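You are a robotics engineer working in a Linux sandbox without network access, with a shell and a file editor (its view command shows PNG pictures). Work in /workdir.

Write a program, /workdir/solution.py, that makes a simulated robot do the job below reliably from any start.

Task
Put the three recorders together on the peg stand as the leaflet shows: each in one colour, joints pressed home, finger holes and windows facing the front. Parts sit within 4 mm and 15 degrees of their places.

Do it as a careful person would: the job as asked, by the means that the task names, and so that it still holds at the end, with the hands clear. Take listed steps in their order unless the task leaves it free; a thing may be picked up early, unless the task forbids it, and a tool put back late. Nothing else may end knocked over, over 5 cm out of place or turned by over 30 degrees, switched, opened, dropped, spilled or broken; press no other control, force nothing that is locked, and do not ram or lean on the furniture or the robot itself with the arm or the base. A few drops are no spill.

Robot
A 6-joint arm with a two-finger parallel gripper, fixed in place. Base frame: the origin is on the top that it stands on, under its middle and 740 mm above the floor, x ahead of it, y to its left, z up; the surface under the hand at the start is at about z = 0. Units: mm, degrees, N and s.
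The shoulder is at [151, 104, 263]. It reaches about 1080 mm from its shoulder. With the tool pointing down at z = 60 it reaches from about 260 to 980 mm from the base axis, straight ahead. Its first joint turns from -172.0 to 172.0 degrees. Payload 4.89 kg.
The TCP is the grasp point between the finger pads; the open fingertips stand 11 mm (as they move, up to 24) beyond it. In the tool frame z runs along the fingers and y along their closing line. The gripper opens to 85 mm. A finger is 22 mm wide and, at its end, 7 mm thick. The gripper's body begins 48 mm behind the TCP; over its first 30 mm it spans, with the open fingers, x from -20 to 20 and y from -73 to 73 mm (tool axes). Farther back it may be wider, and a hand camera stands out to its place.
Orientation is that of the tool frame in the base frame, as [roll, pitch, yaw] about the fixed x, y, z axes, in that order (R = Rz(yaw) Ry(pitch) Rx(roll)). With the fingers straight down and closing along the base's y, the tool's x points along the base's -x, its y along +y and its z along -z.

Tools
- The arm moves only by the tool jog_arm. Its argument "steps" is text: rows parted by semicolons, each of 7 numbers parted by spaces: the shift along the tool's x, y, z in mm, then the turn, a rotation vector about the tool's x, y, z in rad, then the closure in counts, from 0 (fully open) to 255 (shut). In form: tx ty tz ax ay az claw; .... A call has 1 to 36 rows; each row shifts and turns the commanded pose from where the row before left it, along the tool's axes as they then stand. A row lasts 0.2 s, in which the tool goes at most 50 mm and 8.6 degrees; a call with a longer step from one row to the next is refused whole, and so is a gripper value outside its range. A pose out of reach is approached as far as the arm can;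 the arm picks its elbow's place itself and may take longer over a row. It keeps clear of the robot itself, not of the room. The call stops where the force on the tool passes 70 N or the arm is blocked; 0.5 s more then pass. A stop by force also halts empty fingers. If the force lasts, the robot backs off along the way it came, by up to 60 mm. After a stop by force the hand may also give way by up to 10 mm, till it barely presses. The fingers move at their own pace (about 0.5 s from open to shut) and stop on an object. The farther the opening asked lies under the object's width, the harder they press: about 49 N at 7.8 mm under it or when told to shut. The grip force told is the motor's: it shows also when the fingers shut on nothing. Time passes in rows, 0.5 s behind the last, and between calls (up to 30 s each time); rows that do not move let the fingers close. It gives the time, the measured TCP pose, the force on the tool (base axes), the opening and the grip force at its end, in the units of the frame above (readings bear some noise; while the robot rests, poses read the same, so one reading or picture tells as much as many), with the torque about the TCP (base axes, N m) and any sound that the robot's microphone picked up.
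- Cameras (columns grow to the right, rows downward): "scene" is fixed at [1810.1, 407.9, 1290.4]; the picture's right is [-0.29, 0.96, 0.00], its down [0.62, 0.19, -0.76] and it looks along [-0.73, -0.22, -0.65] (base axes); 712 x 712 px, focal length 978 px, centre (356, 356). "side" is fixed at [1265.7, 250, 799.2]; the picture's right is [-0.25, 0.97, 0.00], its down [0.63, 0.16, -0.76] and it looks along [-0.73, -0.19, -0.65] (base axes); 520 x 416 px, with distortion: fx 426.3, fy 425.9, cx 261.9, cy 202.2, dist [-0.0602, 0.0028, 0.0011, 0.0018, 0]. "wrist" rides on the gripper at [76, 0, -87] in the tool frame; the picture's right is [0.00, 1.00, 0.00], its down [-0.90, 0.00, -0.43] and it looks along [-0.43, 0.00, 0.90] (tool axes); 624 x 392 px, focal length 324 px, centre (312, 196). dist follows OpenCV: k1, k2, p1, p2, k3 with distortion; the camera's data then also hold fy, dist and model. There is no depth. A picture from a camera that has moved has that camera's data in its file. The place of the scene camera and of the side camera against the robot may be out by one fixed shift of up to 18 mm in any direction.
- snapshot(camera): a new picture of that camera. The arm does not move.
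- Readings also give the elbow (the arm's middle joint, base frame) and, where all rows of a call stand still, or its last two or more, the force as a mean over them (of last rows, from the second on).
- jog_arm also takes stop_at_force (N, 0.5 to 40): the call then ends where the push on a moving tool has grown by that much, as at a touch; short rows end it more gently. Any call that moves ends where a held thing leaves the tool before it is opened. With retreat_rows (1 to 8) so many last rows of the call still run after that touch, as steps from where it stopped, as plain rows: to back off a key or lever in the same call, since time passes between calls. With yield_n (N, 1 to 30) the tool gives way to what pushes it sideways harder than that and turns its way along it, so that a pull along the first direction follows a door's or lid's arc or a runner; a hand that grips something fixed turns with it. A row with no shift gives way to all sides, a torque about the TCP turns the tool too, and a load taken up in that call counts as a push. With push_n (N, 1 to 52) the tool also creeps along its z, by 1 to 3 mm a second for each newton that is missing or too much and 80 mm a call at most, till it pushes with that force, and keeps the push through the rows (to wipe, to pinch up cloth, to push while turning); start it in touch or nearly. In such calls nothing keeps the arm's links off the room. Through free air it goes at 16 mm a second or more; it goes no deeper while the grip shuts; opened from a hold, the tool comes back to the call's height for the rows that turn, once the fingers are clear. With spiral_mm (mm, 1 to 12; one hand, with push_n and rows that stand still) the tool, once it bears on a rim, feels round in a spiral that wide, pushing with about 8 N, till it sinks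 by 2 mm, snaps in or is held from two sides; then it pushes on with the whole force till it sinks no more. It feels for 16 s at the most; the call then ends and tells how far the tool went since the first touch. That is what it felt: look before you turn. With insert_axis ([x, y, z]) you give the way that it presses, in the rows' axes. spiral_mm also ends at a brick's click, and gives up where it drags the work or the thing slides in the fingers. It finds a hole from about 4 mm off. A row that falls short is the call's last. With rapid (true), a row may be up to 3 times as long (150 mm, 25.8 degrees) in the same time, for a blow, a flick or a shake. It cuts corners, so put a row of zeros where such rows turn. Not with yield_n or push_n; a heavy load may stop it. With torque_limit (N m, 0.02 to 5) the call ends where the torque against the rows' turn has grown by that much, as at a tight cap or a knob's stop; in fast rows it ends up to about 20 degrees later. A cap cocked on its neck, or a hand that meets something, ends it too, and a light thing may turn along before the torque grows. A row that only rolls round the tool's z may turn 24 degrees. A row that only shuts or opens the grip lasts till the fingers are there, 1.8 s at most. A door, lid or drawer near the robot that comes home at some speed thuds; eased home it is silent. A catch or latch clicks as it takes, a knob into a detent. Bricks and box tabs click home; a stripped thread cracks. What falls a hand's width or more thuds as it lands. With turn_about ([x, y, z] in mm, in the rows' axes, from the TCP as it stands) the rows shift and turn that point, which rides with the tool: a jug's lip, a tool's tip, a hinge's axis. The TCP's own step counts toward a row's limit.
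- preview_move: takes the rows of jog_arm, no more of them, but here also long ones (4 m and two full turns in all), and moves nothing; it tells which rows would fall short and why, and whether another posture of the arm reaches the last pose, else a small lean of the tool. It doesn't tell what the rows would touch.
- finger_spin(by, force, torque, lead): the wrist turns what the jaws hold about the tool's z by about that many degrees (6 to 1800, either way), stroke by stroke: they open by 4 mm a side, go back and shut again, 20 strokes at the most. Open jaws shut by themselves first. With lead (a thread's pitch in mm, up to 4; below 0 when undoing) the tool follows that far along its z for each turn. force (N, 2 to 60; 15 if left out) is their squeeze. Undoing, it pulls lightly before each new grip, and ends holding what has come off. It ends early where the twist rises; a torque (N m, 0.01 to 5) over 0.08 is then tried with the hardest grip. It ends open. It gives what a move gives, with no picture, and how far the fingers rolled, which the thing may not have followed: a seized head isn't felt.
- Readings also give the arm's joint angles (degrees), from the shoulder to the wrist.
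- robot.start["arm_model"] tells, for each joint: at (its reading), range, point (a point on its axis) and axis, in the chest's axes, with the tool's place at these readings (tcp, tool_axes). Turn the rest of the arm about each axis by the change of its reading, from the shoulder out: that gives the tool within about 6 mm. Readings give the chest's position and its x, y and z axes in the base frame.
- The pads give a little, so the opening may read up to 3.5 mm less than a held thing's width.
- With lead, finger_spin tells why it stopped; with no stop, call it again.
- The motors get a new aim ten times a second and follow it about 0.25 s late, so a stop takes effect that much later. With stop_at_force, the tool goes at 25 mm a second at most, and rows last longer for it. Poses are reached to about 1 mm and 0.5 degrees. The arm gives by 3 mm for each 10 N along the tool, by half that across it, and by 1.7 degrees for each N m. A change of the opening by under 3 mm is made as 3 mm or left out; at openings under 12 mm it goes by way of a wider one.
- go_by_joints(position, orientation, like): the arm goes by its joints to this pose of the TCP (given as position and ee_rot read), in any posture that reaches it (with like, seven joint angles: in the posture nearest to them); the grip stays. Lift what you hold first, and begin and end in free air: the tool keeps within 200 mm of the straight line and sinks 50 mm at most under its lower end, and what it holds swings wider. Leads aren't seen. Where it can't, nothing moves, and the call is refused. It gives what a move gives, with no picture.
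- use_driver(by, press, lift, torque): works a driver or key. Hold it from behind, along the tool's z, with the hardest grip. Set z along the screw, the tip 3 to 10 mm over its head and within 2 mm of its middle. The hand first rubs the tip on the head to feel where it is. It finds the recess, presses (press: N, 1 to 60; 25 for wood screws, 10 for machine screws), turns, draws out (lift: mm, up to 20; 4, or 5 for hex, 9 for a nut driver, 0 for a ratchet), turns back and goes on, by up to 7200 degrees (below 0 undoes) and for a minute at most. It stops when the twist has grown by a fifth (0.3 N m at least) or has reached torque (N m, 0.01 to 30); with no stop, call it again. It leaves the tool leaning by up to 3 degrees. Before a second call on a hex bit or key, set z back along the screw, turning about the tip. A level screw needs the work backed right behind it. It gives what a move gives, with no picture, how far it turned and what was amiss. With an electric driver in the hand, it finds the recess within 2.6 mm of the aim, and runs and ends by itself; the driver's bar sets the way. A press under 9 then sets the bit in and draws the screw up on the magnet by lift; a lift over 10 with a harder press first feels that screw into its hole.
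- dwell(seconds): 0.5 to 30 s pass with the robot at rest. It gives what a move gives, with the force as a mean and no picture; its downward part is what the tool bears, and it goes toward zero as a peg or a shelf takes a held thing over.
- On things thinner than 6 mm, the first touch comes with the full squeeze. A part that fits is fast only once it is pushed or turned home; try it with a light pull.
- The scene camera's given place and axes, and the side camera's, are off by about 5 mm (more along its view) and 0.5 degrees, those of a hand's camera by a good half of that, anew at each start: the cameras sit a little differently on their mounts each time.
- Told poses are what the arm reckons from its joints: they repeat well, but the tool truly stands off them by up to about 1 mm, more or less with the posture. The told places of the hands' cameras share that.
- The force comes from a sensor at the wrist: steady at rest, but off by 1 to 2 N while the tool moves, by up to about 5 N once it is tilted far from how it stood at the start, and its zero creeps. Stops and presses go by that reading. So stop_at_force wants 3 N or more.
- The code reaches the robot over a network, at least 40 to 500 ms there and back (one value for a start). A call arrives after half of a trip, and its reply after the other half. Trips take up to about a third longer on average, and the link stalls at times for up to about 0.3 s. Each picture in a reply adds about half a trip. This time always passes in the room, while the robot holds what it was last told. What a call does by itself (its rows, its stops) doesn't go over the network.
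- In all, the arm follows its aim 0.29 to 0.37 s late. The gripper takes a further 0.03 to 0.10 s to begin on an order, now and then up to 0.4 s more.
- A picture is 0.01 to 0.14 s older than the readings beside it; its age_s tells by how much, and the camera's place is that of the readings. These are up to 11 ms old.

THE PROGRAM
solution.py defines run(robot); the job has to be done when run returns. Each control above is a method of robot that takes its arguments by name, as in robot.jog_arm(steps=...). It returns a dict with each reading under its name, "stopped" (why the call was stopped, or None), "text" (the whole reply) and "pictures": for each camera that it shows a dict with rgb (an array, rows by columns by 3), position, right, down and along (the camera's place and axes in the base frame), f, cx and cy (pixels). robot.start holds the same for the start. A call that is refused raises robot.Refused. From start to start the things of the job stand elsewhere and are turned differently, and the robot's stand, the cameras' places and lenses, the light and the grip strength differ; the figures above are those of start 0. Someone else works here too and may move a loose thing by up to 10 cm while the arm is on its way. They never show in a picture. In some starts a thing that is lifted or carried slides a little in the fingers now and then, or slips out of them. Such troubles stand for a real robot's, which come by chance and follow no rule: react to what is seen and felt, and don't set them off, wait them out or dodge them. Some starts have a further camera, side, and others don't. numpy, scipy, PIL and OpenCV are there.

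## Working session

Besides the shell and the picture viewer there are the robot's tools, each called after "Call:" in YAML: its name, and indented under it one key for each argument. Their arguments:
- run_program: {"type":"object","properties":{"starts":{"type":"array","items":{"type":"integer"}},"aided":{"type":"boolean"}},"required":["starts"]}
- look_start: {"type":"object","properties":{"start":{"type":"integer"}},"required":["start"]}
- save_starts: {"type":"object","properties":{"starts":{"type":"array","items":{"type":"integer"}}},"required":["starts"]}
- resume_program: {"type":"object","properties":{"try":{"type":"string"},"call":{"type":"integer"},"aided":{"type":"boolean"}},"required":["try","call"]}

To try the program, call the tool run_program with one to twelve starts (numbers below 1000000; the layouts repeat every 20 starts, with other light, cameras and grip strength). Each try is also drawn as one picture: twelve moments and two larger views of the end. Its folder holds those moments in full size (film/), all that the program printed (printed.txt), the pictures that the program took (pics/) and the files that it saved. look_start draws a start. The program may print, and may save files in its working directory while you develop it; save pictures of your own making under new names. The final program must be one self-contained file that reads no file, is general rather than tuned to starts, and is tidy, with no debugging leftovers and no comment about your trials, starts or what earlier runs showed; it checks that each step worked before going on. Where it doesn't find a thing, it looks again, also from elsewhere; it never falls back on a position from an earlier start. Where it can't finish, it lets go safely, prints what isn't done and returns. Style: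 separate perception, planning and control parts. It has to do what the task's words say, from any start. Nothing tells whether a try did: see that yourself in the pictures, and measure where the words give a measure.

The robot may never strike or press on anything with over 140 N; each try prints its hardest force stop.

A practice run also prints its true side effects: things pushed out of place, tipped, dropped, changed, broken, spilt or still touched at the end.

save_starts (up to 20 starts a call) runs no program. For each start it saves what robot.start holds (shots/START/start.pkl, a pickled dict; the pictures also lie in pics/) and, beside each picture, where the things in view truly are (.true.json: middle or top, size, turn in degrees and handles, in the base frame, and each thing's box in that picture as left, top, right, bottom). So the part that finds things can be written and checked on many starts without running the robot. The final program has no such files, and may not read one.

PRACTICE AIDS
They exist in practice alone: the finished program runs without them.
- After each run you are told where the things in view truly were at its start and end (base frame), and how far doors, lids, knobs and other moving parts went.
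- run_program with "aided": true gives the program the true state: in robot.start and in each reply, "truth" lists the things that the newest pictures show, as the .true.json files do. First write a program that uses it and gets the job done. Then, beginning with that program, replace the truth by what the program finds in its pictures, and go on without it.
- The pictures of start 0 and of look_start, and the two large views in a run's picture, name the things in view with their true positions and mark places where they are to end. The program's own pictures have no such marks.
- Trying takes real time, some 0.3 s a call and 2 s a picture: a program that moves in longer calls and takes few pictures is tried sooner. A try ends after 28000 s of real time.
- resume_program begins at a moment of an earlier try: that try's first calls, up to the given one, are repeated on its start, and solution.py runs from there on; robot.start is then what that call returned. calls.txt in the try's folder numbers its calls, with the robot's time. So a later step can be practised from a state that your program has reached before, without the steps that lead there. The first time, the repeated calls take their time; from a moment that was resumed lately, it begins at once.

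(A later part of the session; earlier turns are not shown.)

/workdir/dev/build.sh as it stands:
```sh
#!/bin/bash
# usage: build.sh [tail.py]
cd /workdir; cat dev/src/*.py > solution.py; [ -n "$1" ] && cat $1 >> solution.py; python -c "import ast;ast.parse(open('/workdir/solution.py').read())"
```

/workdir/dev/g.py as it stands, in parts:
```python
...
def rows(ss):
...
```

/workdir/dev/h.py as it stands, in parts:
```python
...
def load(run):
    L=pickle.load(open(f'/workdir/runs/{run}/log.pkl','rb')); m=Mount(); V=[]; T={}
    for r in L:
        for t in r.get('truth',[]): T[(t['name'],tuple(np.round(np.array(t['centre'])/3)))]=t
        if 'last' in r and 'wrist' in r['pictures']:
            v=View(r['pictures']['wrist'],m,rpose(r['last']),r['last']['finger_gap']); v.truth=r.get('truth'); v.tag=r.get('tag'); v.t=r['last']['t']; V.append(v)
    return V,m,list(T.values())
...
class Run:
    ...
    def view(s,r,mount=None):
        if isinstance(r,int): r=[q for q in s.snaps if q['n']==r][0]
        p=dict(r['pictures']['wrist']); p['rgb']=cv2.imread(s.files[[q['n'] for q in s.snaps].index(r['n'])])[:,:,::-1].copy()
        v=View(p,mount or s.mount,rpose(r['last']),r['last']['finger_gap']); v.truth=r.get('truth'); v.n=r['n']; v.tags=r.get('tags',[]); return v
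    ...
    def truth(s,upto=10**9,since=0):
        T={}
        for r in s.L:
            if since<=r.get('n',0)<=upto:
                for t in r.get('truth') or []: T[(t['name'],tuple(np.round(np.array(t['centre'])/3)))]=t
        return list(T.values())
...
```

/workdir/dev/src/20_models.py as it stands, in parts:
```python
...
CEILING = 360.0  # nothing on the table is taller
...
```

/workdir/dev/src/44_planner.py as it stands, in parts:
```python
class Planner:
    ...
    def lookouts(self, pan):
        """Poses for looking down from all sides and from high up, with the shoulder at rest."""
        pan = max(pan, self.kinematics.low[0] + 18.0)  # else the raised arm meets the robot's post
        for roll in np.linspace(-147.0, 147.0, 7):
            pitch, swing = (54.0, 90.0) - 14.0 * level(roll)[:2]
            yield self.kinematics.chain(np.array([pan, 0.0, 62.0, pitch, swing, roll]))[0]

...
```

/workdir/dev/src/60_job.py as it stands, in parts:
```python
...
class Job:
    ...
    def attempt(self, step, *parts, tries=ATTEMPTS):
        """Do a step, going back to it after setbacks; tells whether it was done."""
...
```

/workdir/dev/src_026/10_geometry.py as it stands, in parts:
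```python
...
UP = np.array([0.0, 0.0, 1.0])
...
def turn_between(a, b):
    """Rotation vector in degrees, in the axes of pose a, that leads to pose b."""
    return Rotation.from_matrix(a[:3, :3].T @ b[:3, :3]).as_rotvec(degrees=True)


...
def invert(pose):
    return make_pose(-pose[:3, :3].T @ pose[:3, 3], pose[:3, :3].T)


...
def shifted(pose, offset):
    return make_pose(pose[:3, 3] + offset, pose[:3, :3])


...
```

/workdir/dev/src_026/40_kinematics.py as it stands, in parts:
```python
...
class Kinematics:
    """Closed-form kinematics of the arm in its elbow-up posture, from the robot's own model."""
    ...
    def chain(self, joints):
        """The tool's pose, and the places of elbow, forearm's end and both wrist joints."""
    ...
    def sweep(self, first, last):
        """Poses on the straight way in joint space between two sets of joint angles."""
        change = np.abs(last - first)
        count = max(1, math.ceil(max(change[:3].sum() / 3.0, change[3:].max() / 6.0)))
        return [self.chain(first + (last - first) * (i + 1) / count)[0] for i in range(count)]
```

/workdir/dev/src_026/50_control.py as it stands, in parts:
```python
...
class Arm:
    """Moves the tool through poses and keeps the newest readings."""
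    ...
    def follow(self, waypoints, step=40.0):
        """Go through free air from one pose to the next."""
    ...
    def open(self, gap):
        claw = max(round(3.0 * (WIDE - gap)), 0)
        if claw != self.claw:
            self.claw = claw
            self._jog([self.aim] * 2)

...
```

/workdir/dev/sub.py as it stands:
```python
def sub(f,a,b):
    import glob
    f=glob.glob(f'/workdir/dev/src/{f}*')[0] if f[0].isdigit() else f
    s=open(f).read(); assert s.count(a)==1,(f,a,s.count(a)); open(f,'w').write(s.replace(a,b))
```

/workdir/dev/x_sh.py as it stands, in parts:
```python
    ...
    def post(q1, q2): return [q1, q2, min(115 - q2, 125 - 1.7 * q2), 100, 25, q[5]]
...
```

Call:
run_program:
  starts: [516]
  aided: true

```text
start 516: the program crashed; ended at 6 s after 6 calls; force stops 0; side effects: none; picture: runs/028_start516/film.png
truly, at the start (base frame, mm): recorder peg stand middle [358.0, -353.0, 49.0], turned 80.0 degrees; recorder foot joint middle [563.0, -225.0, 43.0], turned 22.0 degrees; recorder foot joint middle [352.0, -690.0, 43.0], turned 69.0 degrees; recorder foot joint middle [405.0, -622.0, 43.0], turned 28.0 degrees; recorder middle joint middle [407.0, -780.0, 96.0], turned 93.0 degrees; recorder head joint middle [471.0, -655.0, 76.0], turned 113.0 degrees; recorder middle joint middle [643.0, -89.0, 96.0], turned 132.0 degrees; recorder head joint middle [637.0, -228.0, 76.0], turned 112.0 degrees; recorder middle joint middle [439.0, -718.0, 96.0], turned 8.0 degrees; recorder head joint middle [566.0, -155.0, 76.0], turned 47.0 degrees; patch chart middle [-86.0, -440.0, 170.0], turned -90.0 degrees; leaflet middle [151.0, -460.0, 133.0], turned 87.0 degrees; patch bay middle [-245.0, -440.0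, 50.0], turned -90.0 degrees; red patch plug middle [-175.0, -718.0, 7.0], turned 83.0 degrees; red patch plug middle [-215.0, -718.0, 7.0], turned 155.0 degrees
truly, at the end (base frame, mm): recorder peg stand middle [358.0, -353.0, 49.0], turned 80.0 degrees; recorder foot joint middle [563.0, -225.0, 43.0], turned 22.0 degrees; recorder foot joint middle [352.0, -690.0, 43.0], turned 69.0 degrees; recorder foot joint middle [405.0, -622.0, 43.0], turned 28.0 degrees; recorder middle joint middle [407.0, -780.0, 96.0], turned 93.0 degrees; recorder head joint middle [471.0, -655.0, 76.0], turned 113.0 degrees; recorder middle joint middle [643.0, -89.0, 96.0], turned 132.0 degrees; recorder head joint middle [637.0, -228.0, 76.0], turned 112.0 degrees; recorder middle joint middle [439.0, -718.0, 96.0], turned 8.0 degrees; recorder head joint middle [566.0, -155.0, 76.0], turned 47.0 degrees; patch chart middle [-86.0, -440.0, 170.0], turned -90.0 degrees; leaflet middle [151.0, -460.0, 133.0], turned 87.0 degrees; patch bay middle [-245.0, -440.0, 50.0], turned -90.0 degrees
[1.9, -458.9, 321.6] [-114.   -4.  112.  108.   90. -114.] None 
[2.0, -458.7, 361.5] [-114.   -5.  108.  102.   90. -114.] None 
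[2.1, -458.7, 375.4] [-114.   -6.  106.  100.   90. -114.] None 
[2.1, -458.7, 375.3] [-114.   -6.  106.  100.   90. -114.] None 
[2.1, -458.7, 375.4] [-114.   -6.  106.  100.   90. -114.] None 
t: 5.3
position: [2.1, -458.7, 375.4]
ee_rot: [179.9, 0.0, -179.9]
force: [0.0, 0.2, 0.2]
ft_torque: [-0.02, -0.01, -0.03]
finger_gap: 85.2
gripper_force: 0.1
joint angles: [-114.0, -5.8, 0.0, 105.8, 99.9, 90.1, -114.2]
elbow: [84.1, 37.0, 686.1]
out of reach, approached as far as the arm can: row 1
Traceback (most recent call last):
  File "solution.py", line 2235, in run
    arm._jog(K.sweep(q, q2))
    ~~~~~~~~^^^^^^^^^^^^^^^^
  File "solution.py", line 1676, in _jog
    self.reading = self.robot.jog_arm(steps="; ".join(rows), **options)
                   ~~~~~~~~~~~~~~~~~~^^^^^^^^^^^^^^^^^^^^^^^^^^^^^^^^^^
Refused: row 1 steps farther than a row can; nothing moved
```

```bash
cd /workdir/dev; cat > x_c2.py <<'E'


def run(robot):
    import pickle
    K=Kinematics(robot.start); a0=Arm(robot).pose; out=[]
    for q1 in range(-135,-84,5):
      for q2 in (-20,-10,0,10,20,30):
        a=a0; rows=[]; Q=[]
        for q3 in range(130-q2,39-q2,-10):
            p=K.chain(np.array([q1,q2,q3,q2+q3,90,q1],float))[0]
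            rows.append(' '.join(f'{v:.5f}' for v in np.r_[(invert(a)@p)[:3,3],np.radians(turn_between(a,p))])+' 0'); a=p; Q.append((q3,p[:3,3]))
        try: t=robot.preview_move(steps=';'.join(rows))
        except robot.Refused as e: t={'text':'REF'+str(e)}
        out.append((q1,q2,Q,t))
    pickle.dump(out,open('prev.pkl','wb'))
E
./build.sh dev/x_c2.py
```

```text
(no output)
```

Call:
run_program:
  starts: [516]
  aided: true

```text
start 516: the program ran to its end; ended at 8 s after 66 calls; force stops 0; side effects: none; picture: runs/029_start516/film.png
truly, at the start (base frame, mm): recorder peg stand middle [358.0, -353.0, 49.0], turned 80.0 degrees; recorder foot joint middle [563.0, -225.0, 43.0], turned 22.0 degrees; recorder foot joint middle [352.0, -690.0, 43.0], turned 69.0 degrees; recorder foot joint middle [405.0, -622.0, 43.0], turned 28.0 degrees; recorder middle joint middle [407.0, -780.0, 96.0], turned 93.0 degrees; recorder head joint middle [471.0, -655.0, 76.0], turned 113.0 degrees; recorder middle joint middle [643.0, -89.0, 96.0], turned 132.0 degrees; recorder head joint middle [637.0, -228.0, 76.0], turned 112.0 degrees; recorder middle joint middle [439.0, -718.0, 96.0], turned 8.0 degrees; recorder head joint middle [566.0, -155.0, 76.0], turned 47.0 degrees; patch chart middle [-86.0, -440.0, 170.0], turned -90.0 degrees; leaflet middle [151.0, -460.0, 133.0], turned 87.0 degrees; patch bay middle [-245.0, -440.0, 50.0], turned -90.0 degrees; red patch plug middle [-175.0, -718.0, 7.0], turned 83.0 degrees; red patch plug middle [-215.0, -718.0, 7.0], turned 155.0 degrees
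truly, at the end (base frame, mm): recorder peg stand middle [358.0, -353.0, 49.0], turned 80.0 degrees; recorder foot joint middle [563.0, -225.0, 43.0], turned 22.0 degrees; recorder foot joint middle [352.0, -690.0, 43.0], turned 69.0 degrees; recorder foot joint middle [405.0, -622.0, 43.0], turned 28.0 degrees; recorder middle joint middle [407.0, -780.0, 96.0], turned 93.0 degrees; recorder head joint middle [471.0, -655.0, 76.0], turned 113.0 degrees; recorder middle joint middle [643.0, -89.0, 96.0], turned 132.0 degrees; recorder head joint middle [637.0, -228.0, 76.0], turned 112.0 degrees; recorder middle joint middle [439.0, -718.0, 96.0], turned 8.0 degrees; recorder head joint middle [566.0, -155.0, 76.0], turned 47.0 degrees; patch chart middle [-86.0, -440.0, 170.0], turned -90.0 degrees; leaflet middle [151.0, -460.0, 133.0], turned 87.0 degrees; patch bay middle [-245.0, -440.0, 50.0], turned -90.0 degrees; red patch plug middle [-175.0, -718.0, 7.0], turned 83.0 degrees; red patch plug middle [-215.0, -718.0, 7.0], turned 155.0 degrees
```

```bash
cd /workdir/dev; cat > a.py <<'E'
import pickle,re
out=pickle.load(open('/workdir/runs/029_start516/prev.pkl','rb'))
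print(out[20][3])
cur=None
for q1,q2,Q,t in out:
    if q1!=cur: print(); print(q1,end=': '); cur=q1
    tx=t['text']; bad=set()
    for l in tx.split('\n'):
        if 'posture' in l or 'lean' in l: continue
        for m in re.finditer(r'rows? ([\d, to\-and]+)',l):
            for part in re.split(r',| and ',m.group(1)):
                n=[int(x) for x in re.findall(r'\d+',part)]
                if n: bad|=set(range(n[0],n[-1]+1))
    print(q2, 'REF' if tx.startswith('REF') else ''.join('X' if i+1 in bad else '.' for i in range(len(Q))),end='  ')
E
python a.py
```

```text
{'stopped': None, 'text': "would fall short: row 1, 2, 3, 4, 5, 6, 7, 8, 9, 10 (row 1: the arm would meet the robot's body; short by 95.0 mm and 0.0 degrees; no clear posture reaches the last pose from here)", 'would fall short': "row 1, 2, 3, 4, 5, 6, 7, 8, 9, 10 (row 1: the arm would meet the robot's body; short by 95.0 mm and 0.0 degrees; no clear posture reaches the last pose from here)", 'truth': [{'name': 'recorder peg stand', 'centre': [358.0, -353.0, 49.0], 'size': [290.0, 110.0, 98.0], 'yaw': 80.0, 'tilt': 0, 'foot_top_z': [0.0, 98.0]}, {'name': 'recorder foot joint', 'centre': [563.0, -225.0, 43.0], 'size': [30.0, 30.0, 62.0], 'yaw': 22.0, 'tilt': 0, 'foot_top_z': [12.0, 74.0]}, {'name': 'recorder foot joint', 'centre': [352.0, -690.0, 43.0], 'size': [30.0, 30.0, 62.0], 'yaw': 69.0, 'tilt': 0, 'foot_top_z': [12.0, 74.0]}, {'name': 'recorder foot joint', 'centre': [405.0, -622.0, 43.0], 'size': [30.0, 30.0, 62.0], 'yaw': 28.0, 'tilt': 0, 'foot_top_z': [12.0, 74.0]}, {'name': 'recorder middle joint', 'centre': [407.0, -780.0, 96.0], 'size': [24.0, 24.0, 168.0], 'yaw': 93.0, 'tilt': 0, 'foot_top_z': [12.0, 180.0]}, {'name': 'recorder head joint', 'centre': [471.0, -655.0, 76.0], 'size': [31.0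, 31.0, 128.0], 'yaw': 113.0, 'tilt': 0, 'foot_top_z': [12.0, 140.0]}, {'name': 'recorder middle joint', 'centre': [643.0, -89.0, 96.0], 'size': [24.0, 24.0, 168.0], 'yaw': 132.0, 'tilt': 0, 'foot_top_z': [12.0, 180.0]}, {'name': 'recorder head joint', 'centre': [637.0, -228.0, 76.0], 'size': [31.0, 31.0, 128.0], 'yaw': 112.0, 'tilt': 0, 'foot_top_z': [12.0, 140.0]}, {'name': 'recorder middle joint', 'centre': [439.0, -718.0, 96.0], 'size': [24.0, 24.0, 168.0], 'yaw': 8.0, 'tilt': 0, 'foot_top_z': [12.0, 180.0]}, {'name': 'recorder head joint', 'centre': [566.0, -155.0, 76.0], 'size': [31.0, 31.0, 128.0], 'yaw': 47.0, 'tilt': 0, 'foot_top_z': [12.0, 140.0]}, {'name': 'patch chart', 'centre': [-86.0, -440.0, 170.0], 'size': [420.0, 193.0, 340.0], 'yaw': -90.0, 'tilt': 0, 'foot_top_z': [0.0, 340.0]}, {'name': 'leaflet', 'centre': [151.0, -460.0, 133.0], 'size': [420.0, 193.0, 265.0], 'yaw': 87.0, 'tilt': 0, 'foot_top_z': [0.0, 265.0]}, {'name': 'patch bay', 'centre': [-245.0, -440.0, 50.0], 'size': [430.0, 110.0, 99.0], 'yaw': -90.0, 'tilt': 0, 'foot_top_z': [0.0, 99.0]}, {'name': 'red patch plug', 'centre': [-175.0, -718.0, 7.0], 'size': [14.0, 14.0, 76.0], 'yaw': 83.0, 'tilt': 90, 'foot_top_z': [0.0, 14.0]}, {'name': 'red patch plug', 'centre': [-215.0, -718.0, 7.0], 'size': [14.0, 14.0, 76.0], 'yaw': 155.0, 'tilt': 90, 'foot_top_z': [0.0, 14.0]}], 'pictures': {}}

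-135: -20 ..........  -10 ..........  0 ..........  10 ..........  20 ..........  30 ..........  
-130: -20 ..........  -10 ..........  0 ..........  10 ..........  20 ..........  30 ..........  
-125: -20 ..........  -10 ..........  0 ..........  10 ..........  20 ..........  30 ..........  
-120: -20 ..........  -10 ..........  0 ..........  10 ..........  20 ..........  30 ..........  
-115: -20 ..........  -10 ..........  0 ..........  10 ..........  20 ..........  30 ..........  
-110: -20 ..........  -10 ..........  0 ..........  10 ..........  20 ..........  30 ..........  
-105: -20 ..........  -10 ..........  0 ..........  10 ..........  20 ..........  30 ..........  
-100: -20 ..........  -10 ..........  0 ..........  10 ..........  20 ..........  30 ..........  
-95: -20 ..........  -10 ..........  0 ..........  10 ..........  20 ..........  30 ..........  
-90: -20 ..........  -10 ..........  0 ..........  10 ..........  20 ..........  30 ..........  
-85: -20 ..........  -10 ..........  0 ..........  10 ..........  20 ..........  30 ..........  
```

```bash
cd /workdir/dev; cat > a.py <<'E'
import pickle,re
out=pickle.load(open('/workdir/runs/029_start516/prev.pkl','rb'))
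cur=None
for q1,q2,Q,t in out:
    if q1!=cur: print(); print(q1,end=': '); cur=q1
    tx=str(t.get('would fall short','')).split('(')[0]; bad=set(int(x) for x in re.findall(r'\d+',tx))
    print(q2, 'REF' if t['text'].startswith('REF') else ''.join('X' if i+1 in bad else '.' for i in range(len(Q))),end='  ')
print(); print([[round(p[2]) for _,p in Q] for _,_,Q,_ in out[:6]])
E
python a.py
```

```text
-135: -20 XXXXXXXXXX  -10 XXXXXXXXXX  0 XXXXXXXXXX  10 XXXXXXXXXX  20 XXXXXXXXXX  30 XXXXXXXXXX  
-130: -20 XXXXXXXXXX  -10 XXXXXXXXXX  0 XXXXXXXXXX  10 XXXXXXXXXX  20 XXXXXXXXXX  30 XXXXXXXXXX  
-125: -20 XXXXXXXXXX  -10 XXXXXXXXXX  0 XXXXXXXXXX  10 XXXXXXXXXX  20 XXXXXXXXXX  30 XXXXXXXXXX  
-120: -20 XXXXXXXXXX  -10 XXXXXXXXXX  0 XXXXXXXXXX  10 XXXXXXXXXX  20 XXXXXXXXXX  30 XXXXXXXXXX  
-115: -20 XXXXXXXXXX  -10 XXXXXXXXXX  0 XXXXXXXXXX  10 XXXXXXXXXX  20 XXXXXXXXXX  30 XXXXXXXXXX  
-110: -20 XXXXXXXXXX  -10 XXXXXXXXXX  0 X......XXX  10 ........XX  20 XXXXXXXXXX  30 XXXXXXXXXX  
-105: -20 XXXXXXXXXX  -10 XXXXXXXXXX  0 .......XXX  10 ........XX  20 ..........  30 ..........  
-100: -20 XXXXXXXXXX  -10 XXX....XXX  0 .......XXX  10 ..........  20 ..........  30 ..........  
-95: -20 XXXXXXXXXX  -10 XXX....XXX  0 ..........  10 ..........  20 ..........  30 ..........  
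-90: -20 XXXXXXXXXX  -10 XX......XX  0 ..........  10 ..........  20 ..........  30 ..........  
-85: -20 XXXXXXXXXX  -10 XX........  0 ..........  10 ..........  20 ..........  30 ..........  
[[168, 224, 286, 352, 420, 488, 554, 616, 672, 720], [187, 243, 305, 371, 439, 507, 573, 635, 691, 740], [194, 250, 312, 378, 446, 514, 580, 642, 698, 746], [187, 243, 305, 371, 439, 507, 573, 635, 691, 740], [168, 224, 286, 352, 420, 488, 554, 616, 672, 720], [137, 193, 255, 321, 389, 457, 523, 585, 641, 689]]
```

```bash
cd /workdir/dev; cp -r src src_027; cat > e.py <<'E'
from sub import sub
sub('44','''        pan = max(pan, self.kinematics.low[0] + 18.0)  # else the raised arm meets the robot's post
''','')
sub('60','''        self.lookouts = list(self.planner.lookouts(self.arm.joints[0]))
''','''        self.lookouts = []
''')
sub('60','''    def overview(self):
''','''    def stand_clear(self):
        """Rise over all that may be on the table, and swing away from the robot's post."""
        arm, kinematics = self.arm, self.kinematics
        with contextlib.suppress(*self.troubles):
            arm.follow([shifted(arm.aim, max(CEILING + 30.0 - arm.aim[2, 3], 0.0) * UP)])
        joints = np.maximum(arm.joints, kinematics.low + 18.0)
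        self.lookouts = list(self.planner.lookouts(joints[0]))
        arm.follow(kinematics.sweep(arm.joints, joints))

    def overview(self):
''')
sub('60','''        self.attempt(self.make_room, tries=2)
''','''        self.attempt(self.stand_clear, tries=2)
        self.attempt(self.make_room, tries=2)
''')
E
python e.py
sed -n 1,60p ../runs/027_start408/log.txt | cut -c1-170
```

```text
[2 t7] STAND [446.3  66.8   0. ] yaw38 tilt0.0
[14 t27] cards ['[376.7 275.9   0.3] yaw-48 tilt0.2', '[-82.8 452.4  75.9] yaw135 tilt0.5'] 2.8s
[26 t54] boards ['[590.2 340.5   0. ] yaw42 tilt0.2'] 0.3s
[37 t84] boards ['[590.2 341.3  -0.4] yaw42 tilt0.1'] 0.2s
[37 t84] joints 5.9s 
    red foot joint [514.1 322.4  11.7] yaw-2 tilt0.4 front=False ERR[ 1.1 -0.4 -0.3] y111 T0 
    ivory middle joint [667.6 361.5  11.6] yaw-2 tilt0.0 front=True ERR[ 1.6 -0.5 -0.4] y1 T0 
    ivory head joint [563.8 267.4  11.6] yaw-25 tilt0.4 front=False ERR[ 1.5 -0.2 -0.4] y-2 T0 
    blue head joint [566.  369.9  11.6] yaw-87 tilt0.3 front=False ERR[ 1.1 -0.4 -0.4] y1 T0 
    missing 5
[47 t116] boards ['[590.2 341.3  -0.4] yaw42 tilt0.1'] 0.2s
[47 t116] joints 1.4s 
    missing 5
[57 t143] boards ['[590.2 341.3  -0.4] yaw42 tilt0.1'] 0.3s
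[57 t143] joints 3.2s 
    red middle joint [ 329.  -254.     0.2] yaw4 tilt0.5 front=False ERR[  1.5  -0.6 -11.8] y45 T0 
    blue middle joint [ 395.1 -231.3    0.2] yaw9 tilt0.2 front=False ERR[  0.9  -0.  -11.8] y135 T0 
    red head joint [ 518.2 -219.1   21.5] yaw-123 tilt87.2 front=False ERR[ 0.9 -1.3 -1.3] y79 T87 
    missing 2
[68 t181] boards ['[590.2 341.3  -0.4] yaw42 tilt0.1'] 0.3s
[68 t181] joints 0.7s 
    missing 2
[79 t216] STAND [446.   66.8   0. ] yaw38 tilt0.0
[79 t216] boards ['[590.2 341.3  -0.4] yaw42 tilt0.1'] 0.3s
[79 t216] joints 1.1s 
    missing 2
[96 t278] boards ['[590.2 341.3  -0.4] yaw42 tilt0.1'] 0.2s
[96 t278] joints 0.9s 
    missing 2
[99 t295] sight red foot joint [513.8 320.9  12. ] yaw-115 tilt0.0 s0.84 True ERR[ 0.8 -2.1 -0. ] y-2 T0
[99 t295] grasp red foot joint tcp[ 0.  0. 54.] az24 lean-0 0.1s
[102 t301] sight red foot joint [513.8 321.4  12. ] yaw-115 tilt0.0 s0.98 True ERR[ 0.8 -1.6 -0. ] y-2 T0
[104 t303] sight red foot joint [513.8 321.4  11.8] yaw-114 tilt0.0 s0.97 True ERR[ 0.8 -1.6 -0.2] y-1 T0
[111 t312]    feel [ -0.  -0. -43.] 6.0 5.0 False F [-0.7 -0.3  0.5] gap46.0 [-0.2 -0.6 -0.5]  
[112 t313]    shut None F [-0.1 -1.3  0.1] gap27.6 [-0.2 -0.4 -0.2]  
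[117 t322] EVENT None thud [533.1, 229.8, 253.3] 50.0
[118 t324]    shut None F [-0.5  0.5 -0.1] gap0.0 short176.4  
[118 t324] RECOVER <run_path>.Setback: INJECTED drop
[131 t350] boards ['[589.7 341.5  -0.8] yaw42 tilt0.2'] 0.2s
[131 t350] joints 1.4s 
    red foot joint [471.5 211.   12.3] yaw-135 tilt90.4 front=False ERR[ 1.   0.3 -1.9] y-92 T90 
    missing 2
[131 t350] parking None 0.0s
[131 t350] parking None 0.0s
[131 t350] parking None 0.0s
[131 t350] parking None 0.0s
[131 t350] parking None 0.0s
[131 t350] parking None 0.0s
[131 t350] parking None 0.0s
[131 t350] righting red foot joint tcp[15.  4. 26.] az15 lean90 1.7s
[135 t366] lying red foot joint [471.6 211.   11.9] yaw-134 tilt90.1 s0.93 ERR[ 1.   0.3 -2.1] y-91 T90
[137 t368] lying red foot joint [471.5 210.9  12.7] yaw-138 tilt90.7 s1.00 ERR[ 1.  -0.8 -1.7] y-95 T90
[144 t377]    feel [ -0.  -0. -45.] 6.0 5.0 False F [-1.6 -0.5  0.3] gap46.4 [-0.7 -0.3 -0.2]  
[145 t379]    shut None F [-0.4  0.2  0.1] gap20.0 [-0.7 -0.3 -0.1]  
[148 t383] parking None 0.0s
[148 t383] parking [580.8 154.   17.1] yaw30 tilt90.0 0.4s
[151 t393] STAND [490.   13.6   0. ] yaw38 tilt0.0
[151 t393] held red foot joint None s[ 9.2  9.7 10. ] dots2 [-0.  0. -0.] [ 0. -0.  0.] ERR[-0.4  0.3 -1.4] y-90 T89 -> ERR[-0.4  0.2 -1.4] y-90 T89
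[156 t404]    feel [ -0.  -0. -40.] 3.5 1.5 True F [-1.1 -0.8  1.2] gap20.0 short-10.2  
[169 t429] boards ['[588.3 339.5  -0. ] yaw42 tilt0.4'] 0.1s
```

```bash
cd /workdir/dev/src; cat 36_detect.py
```

```text
# ---- Rough places of things, where several pictures agree ----


@dataclass
class Grid:
    """A square of cells on the table; the first index runs along x."""

    centre: np.ndarray
    reach: float
    pitch: float

    def __post_init__(self):
        self.count = round(2 * self.reach / self.pitch) + 1
        self.corner = np.array(self.centre[:2]) - self.reach

    def place(self, cell, height):
        return np.append(self.corner + self.pitch * np.array(cell), height)

    def cells(self, points):
        return (points[..., :2] - self.corner) / self.pitch

    def offsets(self, reach, angle, ahead=0.0):
        """For a filter mask: how far each cell lies from a point, along and across a heading."""
        steps = np.arange(-round(reach / self.pitch), round(reach / self.pitch) + 1) * self.pitch
        return [np.abs(steps[:, None] * way[0] + steps * way[1] - shift)
                for way, shift in ((level(angle), ahead), (level(angle + 90.0), 0.0))]

    def gather(self, view, image, height):
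        """What an image of this view shows at each cell, at this height."""
        camera = invert(view.pose)
        lens = np.array([[view.focal, 0, view.centre[0]], [0, view.focal, view.centre[1]], [0, 0, 1]])
        warp = lens @ np.column_stack([self.pitch * camera[:3, 1], self.pitch * camera[:3, 0],
                                       apply(camera, self.place((0, 0), height))])
        seen = cv2.warpPerspective(image, warp, (self.count, self.count),
                                   flags=cv2.INTER_LINEAR | cv2.WARP_INVERSE_MAP)
        index = np.arange(self.count)
        seen[warp[2, 0] * index + warp[2, 1] * index[:, None] + warp[2, 2] < 30.0] = 0
        return seen


def contrast(image, inner, outer):
    """At each cell: the image's mean under one mask, less its mean under another."""
    return cv2.filter2D(image, -1, inner / inner.sum() - outer / outer.sum())


def peaks(images, count, least, window=7):
    """The highest separate peaks of a stack of images, as (which image, cell) pairs."""
    best, which = np.max(images, 0), np.argmax(images, 0)
    found = map(tuple, np.argwhere((best >= ndimage.maximum_filter(best, window)) & (best > least)))
    return [(which[cell], cell) for cell in sorted(found, key=lambda cell: -best[cell])[:count]]


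def propose_boards(views, grid):
    votes = sum(grid.gather(view, np.dstack([view.tint["brown"] * view.open, view.open]),
                            BOARD_SIZE[2]) for view in views)
    share = votes[..., 0] / (votes[..., 1] + 0.7)
    angles, fits = range(0, 180, 6), []
    for angle in angles:
        along, across = grid.offsets(135.0, angle)
        beyond = np.maximum(along - BOARD_SIZE[0] / 2, across - BOARD_SIZE[1] / 2)
        fits.append(contrast(share, beyond < 0.0, (beyond > 4.0) & (beyond < 20.0)))
    return [make_pose(grid.place(cell, 0.0), rotation(angles[which] * UP))
            for which, cell in peaks(fits, 6, 0.12)]


def centre_card(guess, views):
    """The guess, slid along its edge to where there is paper from end to end, and how much."""
    points = card_points(12, 201, width=1000.0)[1:-1]
    seen = apply(guess, points)
    paper = sum(sample(view.tint["paper"] * view.open, view.project(seen)) for view in views)
    share = paper.sum(0) / (sum(view.shows(seen) for view in views).sum(0) + 3.0)
    places = points[0, :, 1]
    beyond = np.abs(places[:, None] - places) - CARD_WIDTH / 2
    best = np.argmax(((beyond < 0.0) - 2.5 * np.sign(beyond) * (np.abs(beyond) < 30.0)) @ share)
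    return guess @ make_pose([0.0, places[best], 0.0]), share[beyond[best] < 0.0].mean()


def propose_cards(views, grid):
    """Rough poses of cards, from straight edges of paper at the height of their upper one."""
    angles = np.arange(0.0, 180.0, 2.0)
    images = [np.dstack([cv2.GaussianBlur(np.sqrt(np.float32(view.rgb[..., 2])), (0, 0), 1.5),
                         view.open, cv2.blur(view.tint["paper"], (7, 7))]) for view in views]
    for top in np.add(CARD_LIFTS, CARD_RISE[2]):
        grain, shown = 0.0, 0.7  # edges as complex numbers with twice the angle of their normal
        for view, image in zip(views, images):
            shade, clear, paper = np.moveaxis(grid.gather(view, image, top), 2, 0)
            slope = ndimage.sobel(shade, 0) + 1j * ndimage.sobel(shade, 1)
            clear = ndimage.minimum_filter(clear, 3)
            grain += clear * ramp(paper, 0.0, 0.3) * slope ** 2 / (np.abs(slope) ** 2 + 6.0)
            shown += clear
        grain *= (np.hypot(*grid.offsets(grid.reach, 0.0)) < grid.reach) / shown
        fits = []
        for angle in angles:
            along, across = grid.offsets(250.0, angle)
            on_line, beyond = ramp(along, grid.pitch, 0.0), across - CARD_WIDTH / 2
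            mask = on_line * -np.sign(beyond) * (beyond < 40.0) * grid.pitch / CARD_WIDTH
            fits.append(cv2.filter2D(np.real(grain / np.exp(2j * np.radians(angle))), -1, mask))
        for (which, cell), flip in itertools.product(peaks(fits, 12, 0.12, 15), (0.0, 180.0)):
            edge = make_pose(grid.place(cell, top), rotation((angles[which] + flip) * UP))
            guess, paper = centre_card(edge @ make_pose(-CARD_RISE), views)
            if paper > 0.5:
                yield guess


def joint_colours(view):
    """Per pixel: how much it looks like a red, an ivory and a blue joint, and whether it is open."""
    smooth = cv2.GaussianBlur(view.rgb.astype(np.float32), (0, 0), 1.0)
    width = 2 * round(24.0 * view.focal / max(view.position[2] - 80.0, 150.0)) + 1
    pallor = cv2.morphologyEx(smooth[..., 2] + 20.0, cv2.MORPH_CLOSE, np.ones((5, 5)))
    around = cv2.morphologyEx(pallor, cv2.MORPH_OPEN, np.ones((width, width)))
    usual = cv2.medianBlur(view.rgb[..., 2], min(3 * width, 255)) + 20.0
    ivory = view.tint["ivory"] * ramp(pallor / np.maximum(around, usual), 1.08, 1.3)
    stack = np.dstack([view.tint["red"], ivory, view.tint["blue"], np.ones_like(ivory)])
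    return (stack * view.open[..., None]).astype(np.float32)


def propose_joints(views, grid, parts):
    """Rough poses of these joints, standing and lying, as (part, pose) pairs."""
    heights = np.array([15.0, 27.0, 43.0, 60.0, 80.0, 100.0, 120.0, 140.0, 160.0, 175.0])
    votes = np.zeros((len(heights), grid.count, grid.count, 4), np.float32)
    for view in views:
        colours = joint_colours(view)
        for layer, height in zip(votes, heights):
            layer += grid.gather(view, colours, height)
    radius = np.hypot(*grid.offsets(35.0, 0.0))
    ways = list(itertools.product((0, 1), range(0, 180, 10)))
    for part in parts:
        own, length = votes[..., COLOURS.index(part.colour)], part.shape.length
        share = own / (votes[..., 3] - 0.45 * (votes[..., :3].sum(-1) - own) + 0.7)
        column = share[heights < length + 8.0].mean(0)
        if length + 30.0 < heights[-1]:
            column -= 0.6 * share[heights > length + 30.0].mean(0)
        for _, cell in peaks([contrast(column, radius < 12.0, np.abs(radius - 30.0) < 5.0)], 5, 0.08):
            yield part, make_pose(grid.place(cell, 0.0))
        fits = []
        for layer, angle in ways:
            along, across = grid.offsets(length / 2 + 25.0, angle)
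            beyond = np.maximum(along - length / 2, across - 12.0)
            fits.append(contrast(share[layer] - 0.5 * share[4], ramp(beyond, 2.5, -2.5),
                                 (beyond > 6.0) & (beyond < 20.0)))
        for which, cell in peaks(fits, 3, 0.12):
            layer, angle = ways[which]
            for bore in (level(angle), -level(angle)):
                yield part, make_pose(grid.place(cell, heights[layer]) - 0.5 * length * bore,
                                      axes_from(bore, UP))


class FreeSpace:
    """The air over the table through which the camera has seen the bare top or a known thing."""

    def __init__(self, centre, views):
        self.grid = Grid(centre, 750.0, 10.0)
        self.heights = np.arange(0.0, CEILING, 20.0)
        self.free = np.zeros((len(self.heights), self.grid.count, self.grid.count), bool)
        self.top_votes = np.zeros((self.grid.count, self.grid.count, 2), np.float32)
        self.room = None
        around = np.array([centre + 175.0 * level(angle) for angle in range(0, 360, 5)])
        colours = np.vstack([sample(view.rgb, view.project(around))[view.shows(around)]
                             for view in views])
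        self.top_colour = np.median(chroma(colours), axis=1)

    def carve(self, view, known):
        """Take in a picture, with the point clouds of the things that have a model of their own."""
        a, b, light = chroma(cv2.GaussianBlur(view.rgb, (0, 0), 1.2))
        top = ((np.abs(a - self.top_colour[0]) < 0.09) & (np.abs(b - self.top_colour[1] - 0.03) < 0.15)
               & (light > 0.35 * self.top_colour[2])) * view.open
        self.top_votes += self.grid.gather(view, np.dstack([top, view.open]), 0.0)
        things = np.zeros_like(top)
        for points in known:
            if np.min((points - view.position) @ view.pose[:3, 2]) > 30.0:
                fill_hull(things, view.project(points))
        plain = cv2.medianBlur(top | cv2.dilate(things, np.ones((9, 9))), 5) * view.open
        inside = cv2.distanceTransform(plain, cv2.DIST_L2, 3)
        for layer, height in zip(self.free, self.heights):
            cell_size = self.grid.pitch * view.focal / max(view.position[2] - height, 30.0)
            layer |= self.grid.gather(view, inside, height) > 0.6 * cell_size
        self.room = None

    def clearance(self, points):
        """How far each point is from anything that may be there; negative inside of it."""
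        if self.room is None:
            solid = np.pad(~(self.free | self.free[0]), ((0, 6), (0, 0), (0, 0)))
            size = (20.0, self.grid.pitch, self.grid.pitch)
            self.room = (ndimage.distance_transform_edt(~solid, size)
                         - ndimage.distance_transform_edt(solid, size))
        cells = np.column_stack([points[:, 2] / 20.0, self.grid.cells(points)])
        return ndimage.map_coordinates(self.room, cells.T, order=1, mode="nearest")

    def bare_places(self, margin):
        """Points with at least this much bare top all round, and how much each of them has."""
        bare = self.top_votes[..., 0] > np.maximum(0.3 * self.top_votes[..., 1], 2.5)
        room = ndimage.distance_transform_edt(bare)[::3, ::3] * self.grid.pitch
        return [(self.grid.place(3 * cell, 0.0), room[tuple(cell)])
                for cell in np.argwhere(room > margin)]
```

```bash
cd /workdir/dev; export OMP_NUM_THREADS=1 OPENBLAS_NUM_THREADS=1; cat mont.py; cat > a.py <<'E'
from h import *
R=Run('027_start408')
print([(t['name'],t['centre'],t['yaw']) for t in R.truth(100) if 'board' in t['name']])
V=[R.view(r) for r in R.snaps if 47<r['n']<=57]
ims=[]
for v in V[:4]: ims+= [v.rgb[:,:,::-1], np.dstack([(v.tint['brown']*255).astype(np.uint8)]*3)]
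cv2.imwrite('o.png',np.vstack([np.hstack(ims[i:i+2]) for i in range(0,8,2)]))
E
python a.py; grep -E "boards" ../runs/027_start408/log.txt | awk '{print NF}' | uniq -c
```

```text
import cv2,sys,numpy as np
def mont(ims,cols,out,scale=1,labels=None):
    ims=[cv2.imread(i) if isinstance(i,str) else i for i in ims]
    if scale!=1: ims=[cv2.resize(i,None,fx=scale,fy=scale,interpolation=cv2.INTER_CUBIC if scale>1 else cv2.INTER_AREA) for i in ims]
    h=max(i.shape[0] for i in ims);w=max(i.shape[1] for i in ims)
    rows=-(-len(ims)//cols); M=np.zeros((rows*h,cols*w,3),np.uint8)
    for k,i in enumerate(ims):
        M[k//cols*h:k//cols*h+i.shape[0],k%cols*w:k%cols*w+i.shape[1]]=i
        if labels: cv2.putText(M,str(labels[k]),(k%cols*w+3,k//cols*h+14),0,0.5,(0,255,255),1)
    cv2.imwrite(out,M)
if __name__=='__main__':
    mont(sys.argv[3:],int(sys.argv[1]),'/workdir/dev/z.png',float(sys.argv[2]),[a.split('/')[-1][:-4] for a in sys.argv[3:]])
[('drying board', [590.0, 342.0, 21.0], 42.0), ('drying board', [382.0, -196.0, 21.0], 19.0)]
      1 10
      7 9
      2 10
     10 9
      4 10
      1 9
      1 16
     10 15
     16 16
      8 15
      2 16
      6 23
      6 22
      2 23
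```

View /workdir/dev/o.png

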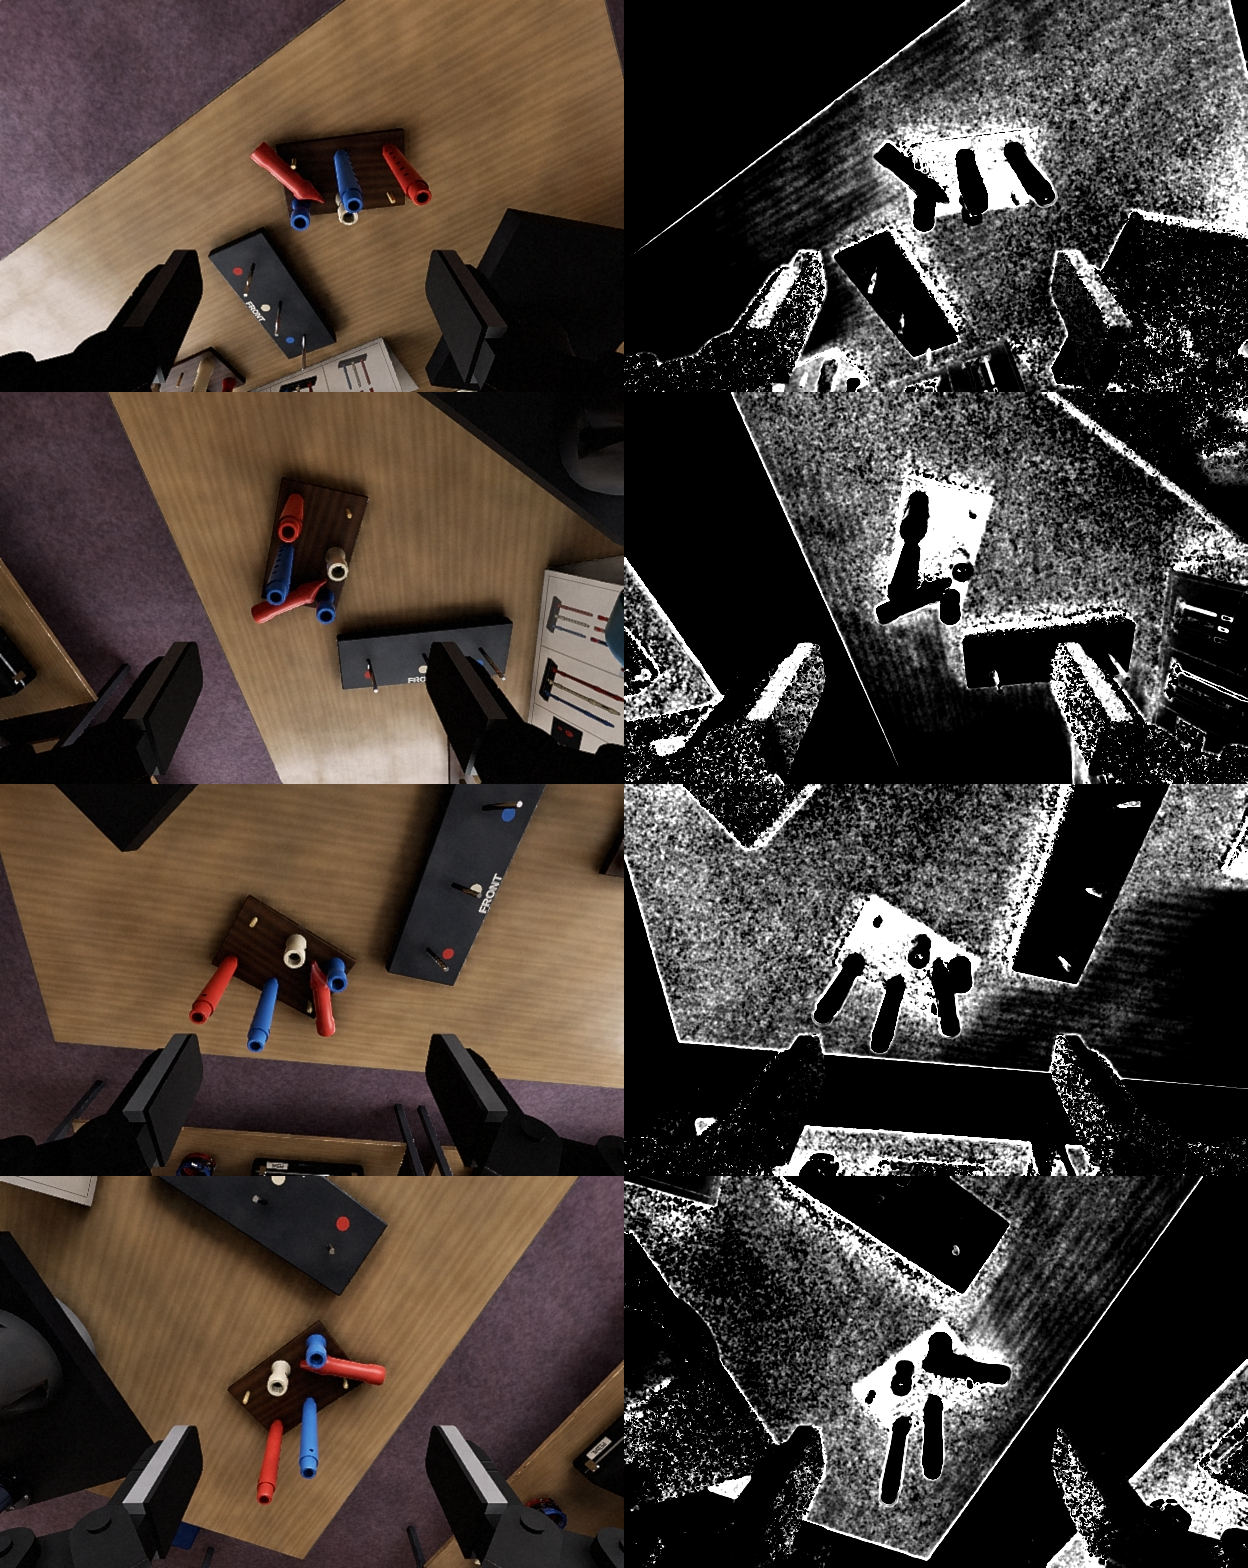

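```bash
cd /workdir/dev; sed -n 1,125p src/34_fit.py; cat b_scene.py | head -40; ls -d ../runs/*/ | sed 's/.*runs.//' | cut -d_ -f1 | uniq -c | tr '\n' ' '
```

```text
# ---- Poses of things, by fitting their outlines ----

# How far a fit may leave its first guess: shifts and turns along the axes of a given frame.
STANDING = np.array([20.0, 20.0, 0.4, 0.3, 0.3, 40.0])
LYING = np.array([2.0, 20.0, 20.0, 15.0, 3.0, 40.0])
SEATED = np.array([0.3, 0.3, 0.3, 0.3, 0.3, 10.0])
RAISED = np.array([0.5, 0.5, 6.0, 0.3, 0.3, 10.0])
LEANING = np.array([4.0, 4.0, 0.3, 1.0, 1.0, 10.0])
UNMOVED = np.array([0.08, 0.15, 0.08, 0.03, 0.03, 0.1])
OFF_CENTRE = np.array([0.5, 0.3, 0.08, 0.03, 0.03, 0.1])
SLID = np.array([0.2, 0.15, 0.6, 0.03, 0.1, 0.1])
SWUNG = np.array([0.5, 0.15, 2.0, 0.03, 2.0, 0.1])


def outline(rings, pose, view, count):
    """Points of a model on its outline in a picture, and the outline's outward normals."""
    flat = view.project(apply(pose, rings)).astype(np.float32)
    starts, ends, hulls = [], [], []
    for i in range(len(rings) - 1):
        corners = cv2.convexHull(flat[i:i + 2].reshape(-1, 2), returnPoints=False).ravel()
        starts.append(corners + i * rings.shape[1])
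        ends.append(np.concatenate([starts[-1][1:], starts[-1][:1]]))
        hulls.append(len(corners))
    starts, ends = np.concatenate(starts), np.concatenate(ends)
    flat, points = flat.reshape(-1, 2), rings.reshape(-1, 3)
    sides = flat[ends] - flat[starts]
    lengths = np.maximum(np.hypot(*sides.T), 1e-6)
    normals = sides[:, ::-1] * np.float32([1, -1]) / lengths[:, None]
    run = np.cumsum(lengths)
    marks = np.arange(0.0, run[-1] - 1e-3, max(1.5, 2 * np.ptp(flat, axis=0).sum() / count))
    side = np.searchsorted(run, marks)
    back = ((run[side] - marks) / lengths[side])[:, None]
    places = points[ends[side]] * (1 - back) + points[starts[side]] * back
    pixels = view.project(apply(pose, places)).astype(np.float32)
    beyond = pixels @ normals.T - np.sum(normals * flat[starts], 1)
    outer = np.maximum.reduceat(beyond, np.cumsum([0] + hulls[:-1]), axis=1).min(1) > -0.03
    keep = outer & (sample(view.open, pixels) > 0)
    return places[keep], normals[side][keep].astype(float)


def find_edges(view, colour, pixels, normals, reach, scale):
    """For each outline point: the way along its normal to the likeliest edge, and its weight."""
    reach = max(2, round(reach * scale))
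    steps = np.arange(-reach - 3.0, reach + 3.1, 0.5)
    places = pixels[:, None] + steps[:, None] * normals[:, None]
    shade = 20.0 * np.sqrt(sample(view.rgb, places).astype(np.float32) + 8.0)
    suits = sample(view.tint[colour], places)
    clear = ndimage.minimum_filter1d(sample(view.open, places), 7, axis=1)
    change = np.linalg.norm(ndimage.gaussian_filter1d(shade, 1.2, axis=1, order=1), axis=2)
    peak = change >= ndimage.maximum_filter1d(change, 7, axis=1)
    doubt = 0.3 if colour == "ivory" else 0.8
    weight = (peak * clear * change ** 2 / (change ** 2 + 12.0))[:, 6:-6]
    inside = (suits[:, :-12] + suits[:, 2:-10]) / 2
    if scale > 1.2:  # from near, the rim shows gloss rather than the thing's own colour
        deeper = sample(view.tint[colour], places[:, 6:-6] - 2.8 * scale * normals[:, None])
        inside = np.maximum(inside, 0.7 * deeper)
    weight = weight * inside * (1.0 - doubt * np.minimum(suits[:, 10:-2], suits[:, 12:]))
    best = np.argmax(weight * np.exp(-0.8 * (steps[6:-6] / reach) ** 2), 1)
    rows = np.arange(len(pixels))
    before, at, after = (change[rows, best + k] for k in (5, 6, 7))
    fine = 0.25 * (after - before) / np.maximum(2 * at - before - after, 1e-3)
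    return steps[best + 6] + np.clip(fine, -0.25, 0.25), weight[rows, best]


def hidden(points, eye, balls):
    """Which points lie behind one of the balls (rows of x, y, z, radius), seen from the eye."""
    if balls is None or not len(balls):
        return np.zeros(len(points), bool)
    rays, centres = points - eye, balls[:, :3] - eye
    along = unit(rays) @ centres.T
    covered = np.sum(centres ** 2, 1) - along ** 2 < (balls[:, 3] + 1.5) ** 2
    return np.any(covered & (along > 0) & (along < np.linalg.norm(rays, axis=1)[:, None]), 1)


def fit_outline(rings, colour, guess, views, freedom, frame=None, reaches=(8, 4, 2.5, 1.5),
                others=None):
    """The pose near the guess whose outline suits the pictures best, and a score from 0 to 1."""
    if frame is None:
        frame = make_pose(apply(guess, rings.reshape(-1, 3).mean(0) * UP), guess[:3, :3])
    freedom = np.append(freedom, 0.5)  # by so many pixels blur may swell the outline
    model, values, pose, score = invert(frame) @ guess, np.zeros(7), guess, 0.0
    for reach in reaches:
        slopes, gaps, weights = [], [], []
        for view in views:
            camera = view.pose
            depth = (apply(pose, rings[:, 0]) - camera[:3, 3]) @ camera[:3, 2]
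            if depth.min() < 30.0:
                continue
            points, normals = outline(rings, pose, view, 150)
            points = apply(pose, points)
            shown = ~hidden(points, camera[:3, 3], others)
            points, normals = points[shown], normals[shown]
            if len(points) < 15:
                continue
            scale = view.focal / depth.mean()
            gap, weight = find_edges(view, colour, view.project(points), normals, reach, scale)
            local = apply(invert(camera), points)
            pull = np.column_stack([normals, -np.sum(normals * local[:, :2], 1) / local[:, 2]])
            pull = (pull * view.focal / local[:, 2:]) @ camera[:3, :3].T @ frame[:3, :3]
            arm = apply(invert(frame), points) - values[:3]
            noise = math.hypot(0.6, 0.35 * scale)
            swell = np.ones((len(points), 1))
            slopes.append(np.hstack([pull, np.radians(np.cross(arm, pull)), swell]) / noise)
            gaps.append(gap / noise)
            weights.append(weight)
        if not slopes:
            return guess, 0.0
        slope, gap, weight = np.vstack(slopes), np.concatenate(gaps), np.concatenate(weights)
        step = np.zeros(7)
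        for width in np.geomspace(1.5 * reach, max(1.0, reach / 4), 5):
            trust = 0.3 * weight / (1.0 + ((gap - slope @ step) / width) ** 2) ** 2
            step = np.linalg.solve(slope.T @ (slope * trust[:, None]) + np.diag(freedom ** -2.0),
                                   slope.T @ (trust * gap) - values / freedom ** 2)
        values += step
        pose = frame @ make_pose(values[:3], rotation(values[3:6])) @ model
        score = np.mean(ramp(weight, 0.1, 0.4) * ramp(np.abs(gap - slope @ step), 2.6, 1.4))
    return pose, float(score)


FRONT_ANGLES = np.arange(0.0, 360.0, 2.0)


def front_evidence(shape, pose, view, others=None):
    """For each turn about the bore: how dark the joint's marks then look, and how much shows."""
    heights = [mark[0] for mark in shape.marks]
exec(open('/workdir/dev/h.py').read())
def one(name):
    R=Run(name); F=R.tagged('find'); old=name<'012'
    n=F[min(1,len(F)-1)][0] if old else F[0][0]
    S=Scene(); T=R.truth(n); V=[]
    for r in R.snaps:
        if r['n']<=n:
            v=R.view(r,S.mount); k=S.stand.pose is not None; S.take_in(v)
            if k: V.append(v)
    S.stand.pose=stand_pose(max(S.stand.stays,key=lambda s:len(s[1]))[0])
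    S.find_boards(S.stand.pose[:3,3],620.); S.find_joints([b[:3,3] for b in S.boards]); S.find_leaflet()
    S.space=FreeSpace(S.stand.pose[:3,3],V[:5])
    for v in V: S.carve(v)
    rep=report(S,T)
    for p in S.parts:
        if p.pose is not None and p.upright:
            t=min([t for s,_,t in tparts(T) if s is p.shape],key=lambda t:np.linalg.norm(p.middle-t['centre'])); p.pose=make_pose(p.pose[:3,3],rotation((t['yaw']-90)*UP))
    pickle.dump((S.leaflet,S.stand.pose,S.boards,[p.pose for p in S.parts],{k:v for k,v in S.space.__dict__.items() if k!='grid'},R.L[0],T),open(f'dev/sc_{int(name.split("start")[1])%20}.pkl','wb'))
    return name+' '+rep
if __name__=='__main__':
    import multiprocessing as mp; cv2.setNumThreads(1)
    for l in mp.Pool(2).imap(one,[a.split('/')[-1] for a in sys.argv[1:]]): print(l)
      1 002       1 003       1 004       1 005      10 006       1 007       1 008       4 009       1 010      12 011       2 012       4 013       4 014       2 015       1 016       1 017       3 018       8 019       4 020      12 021       2 022       3 023      12 024      12 026      12 027       1 028       1 029 
```

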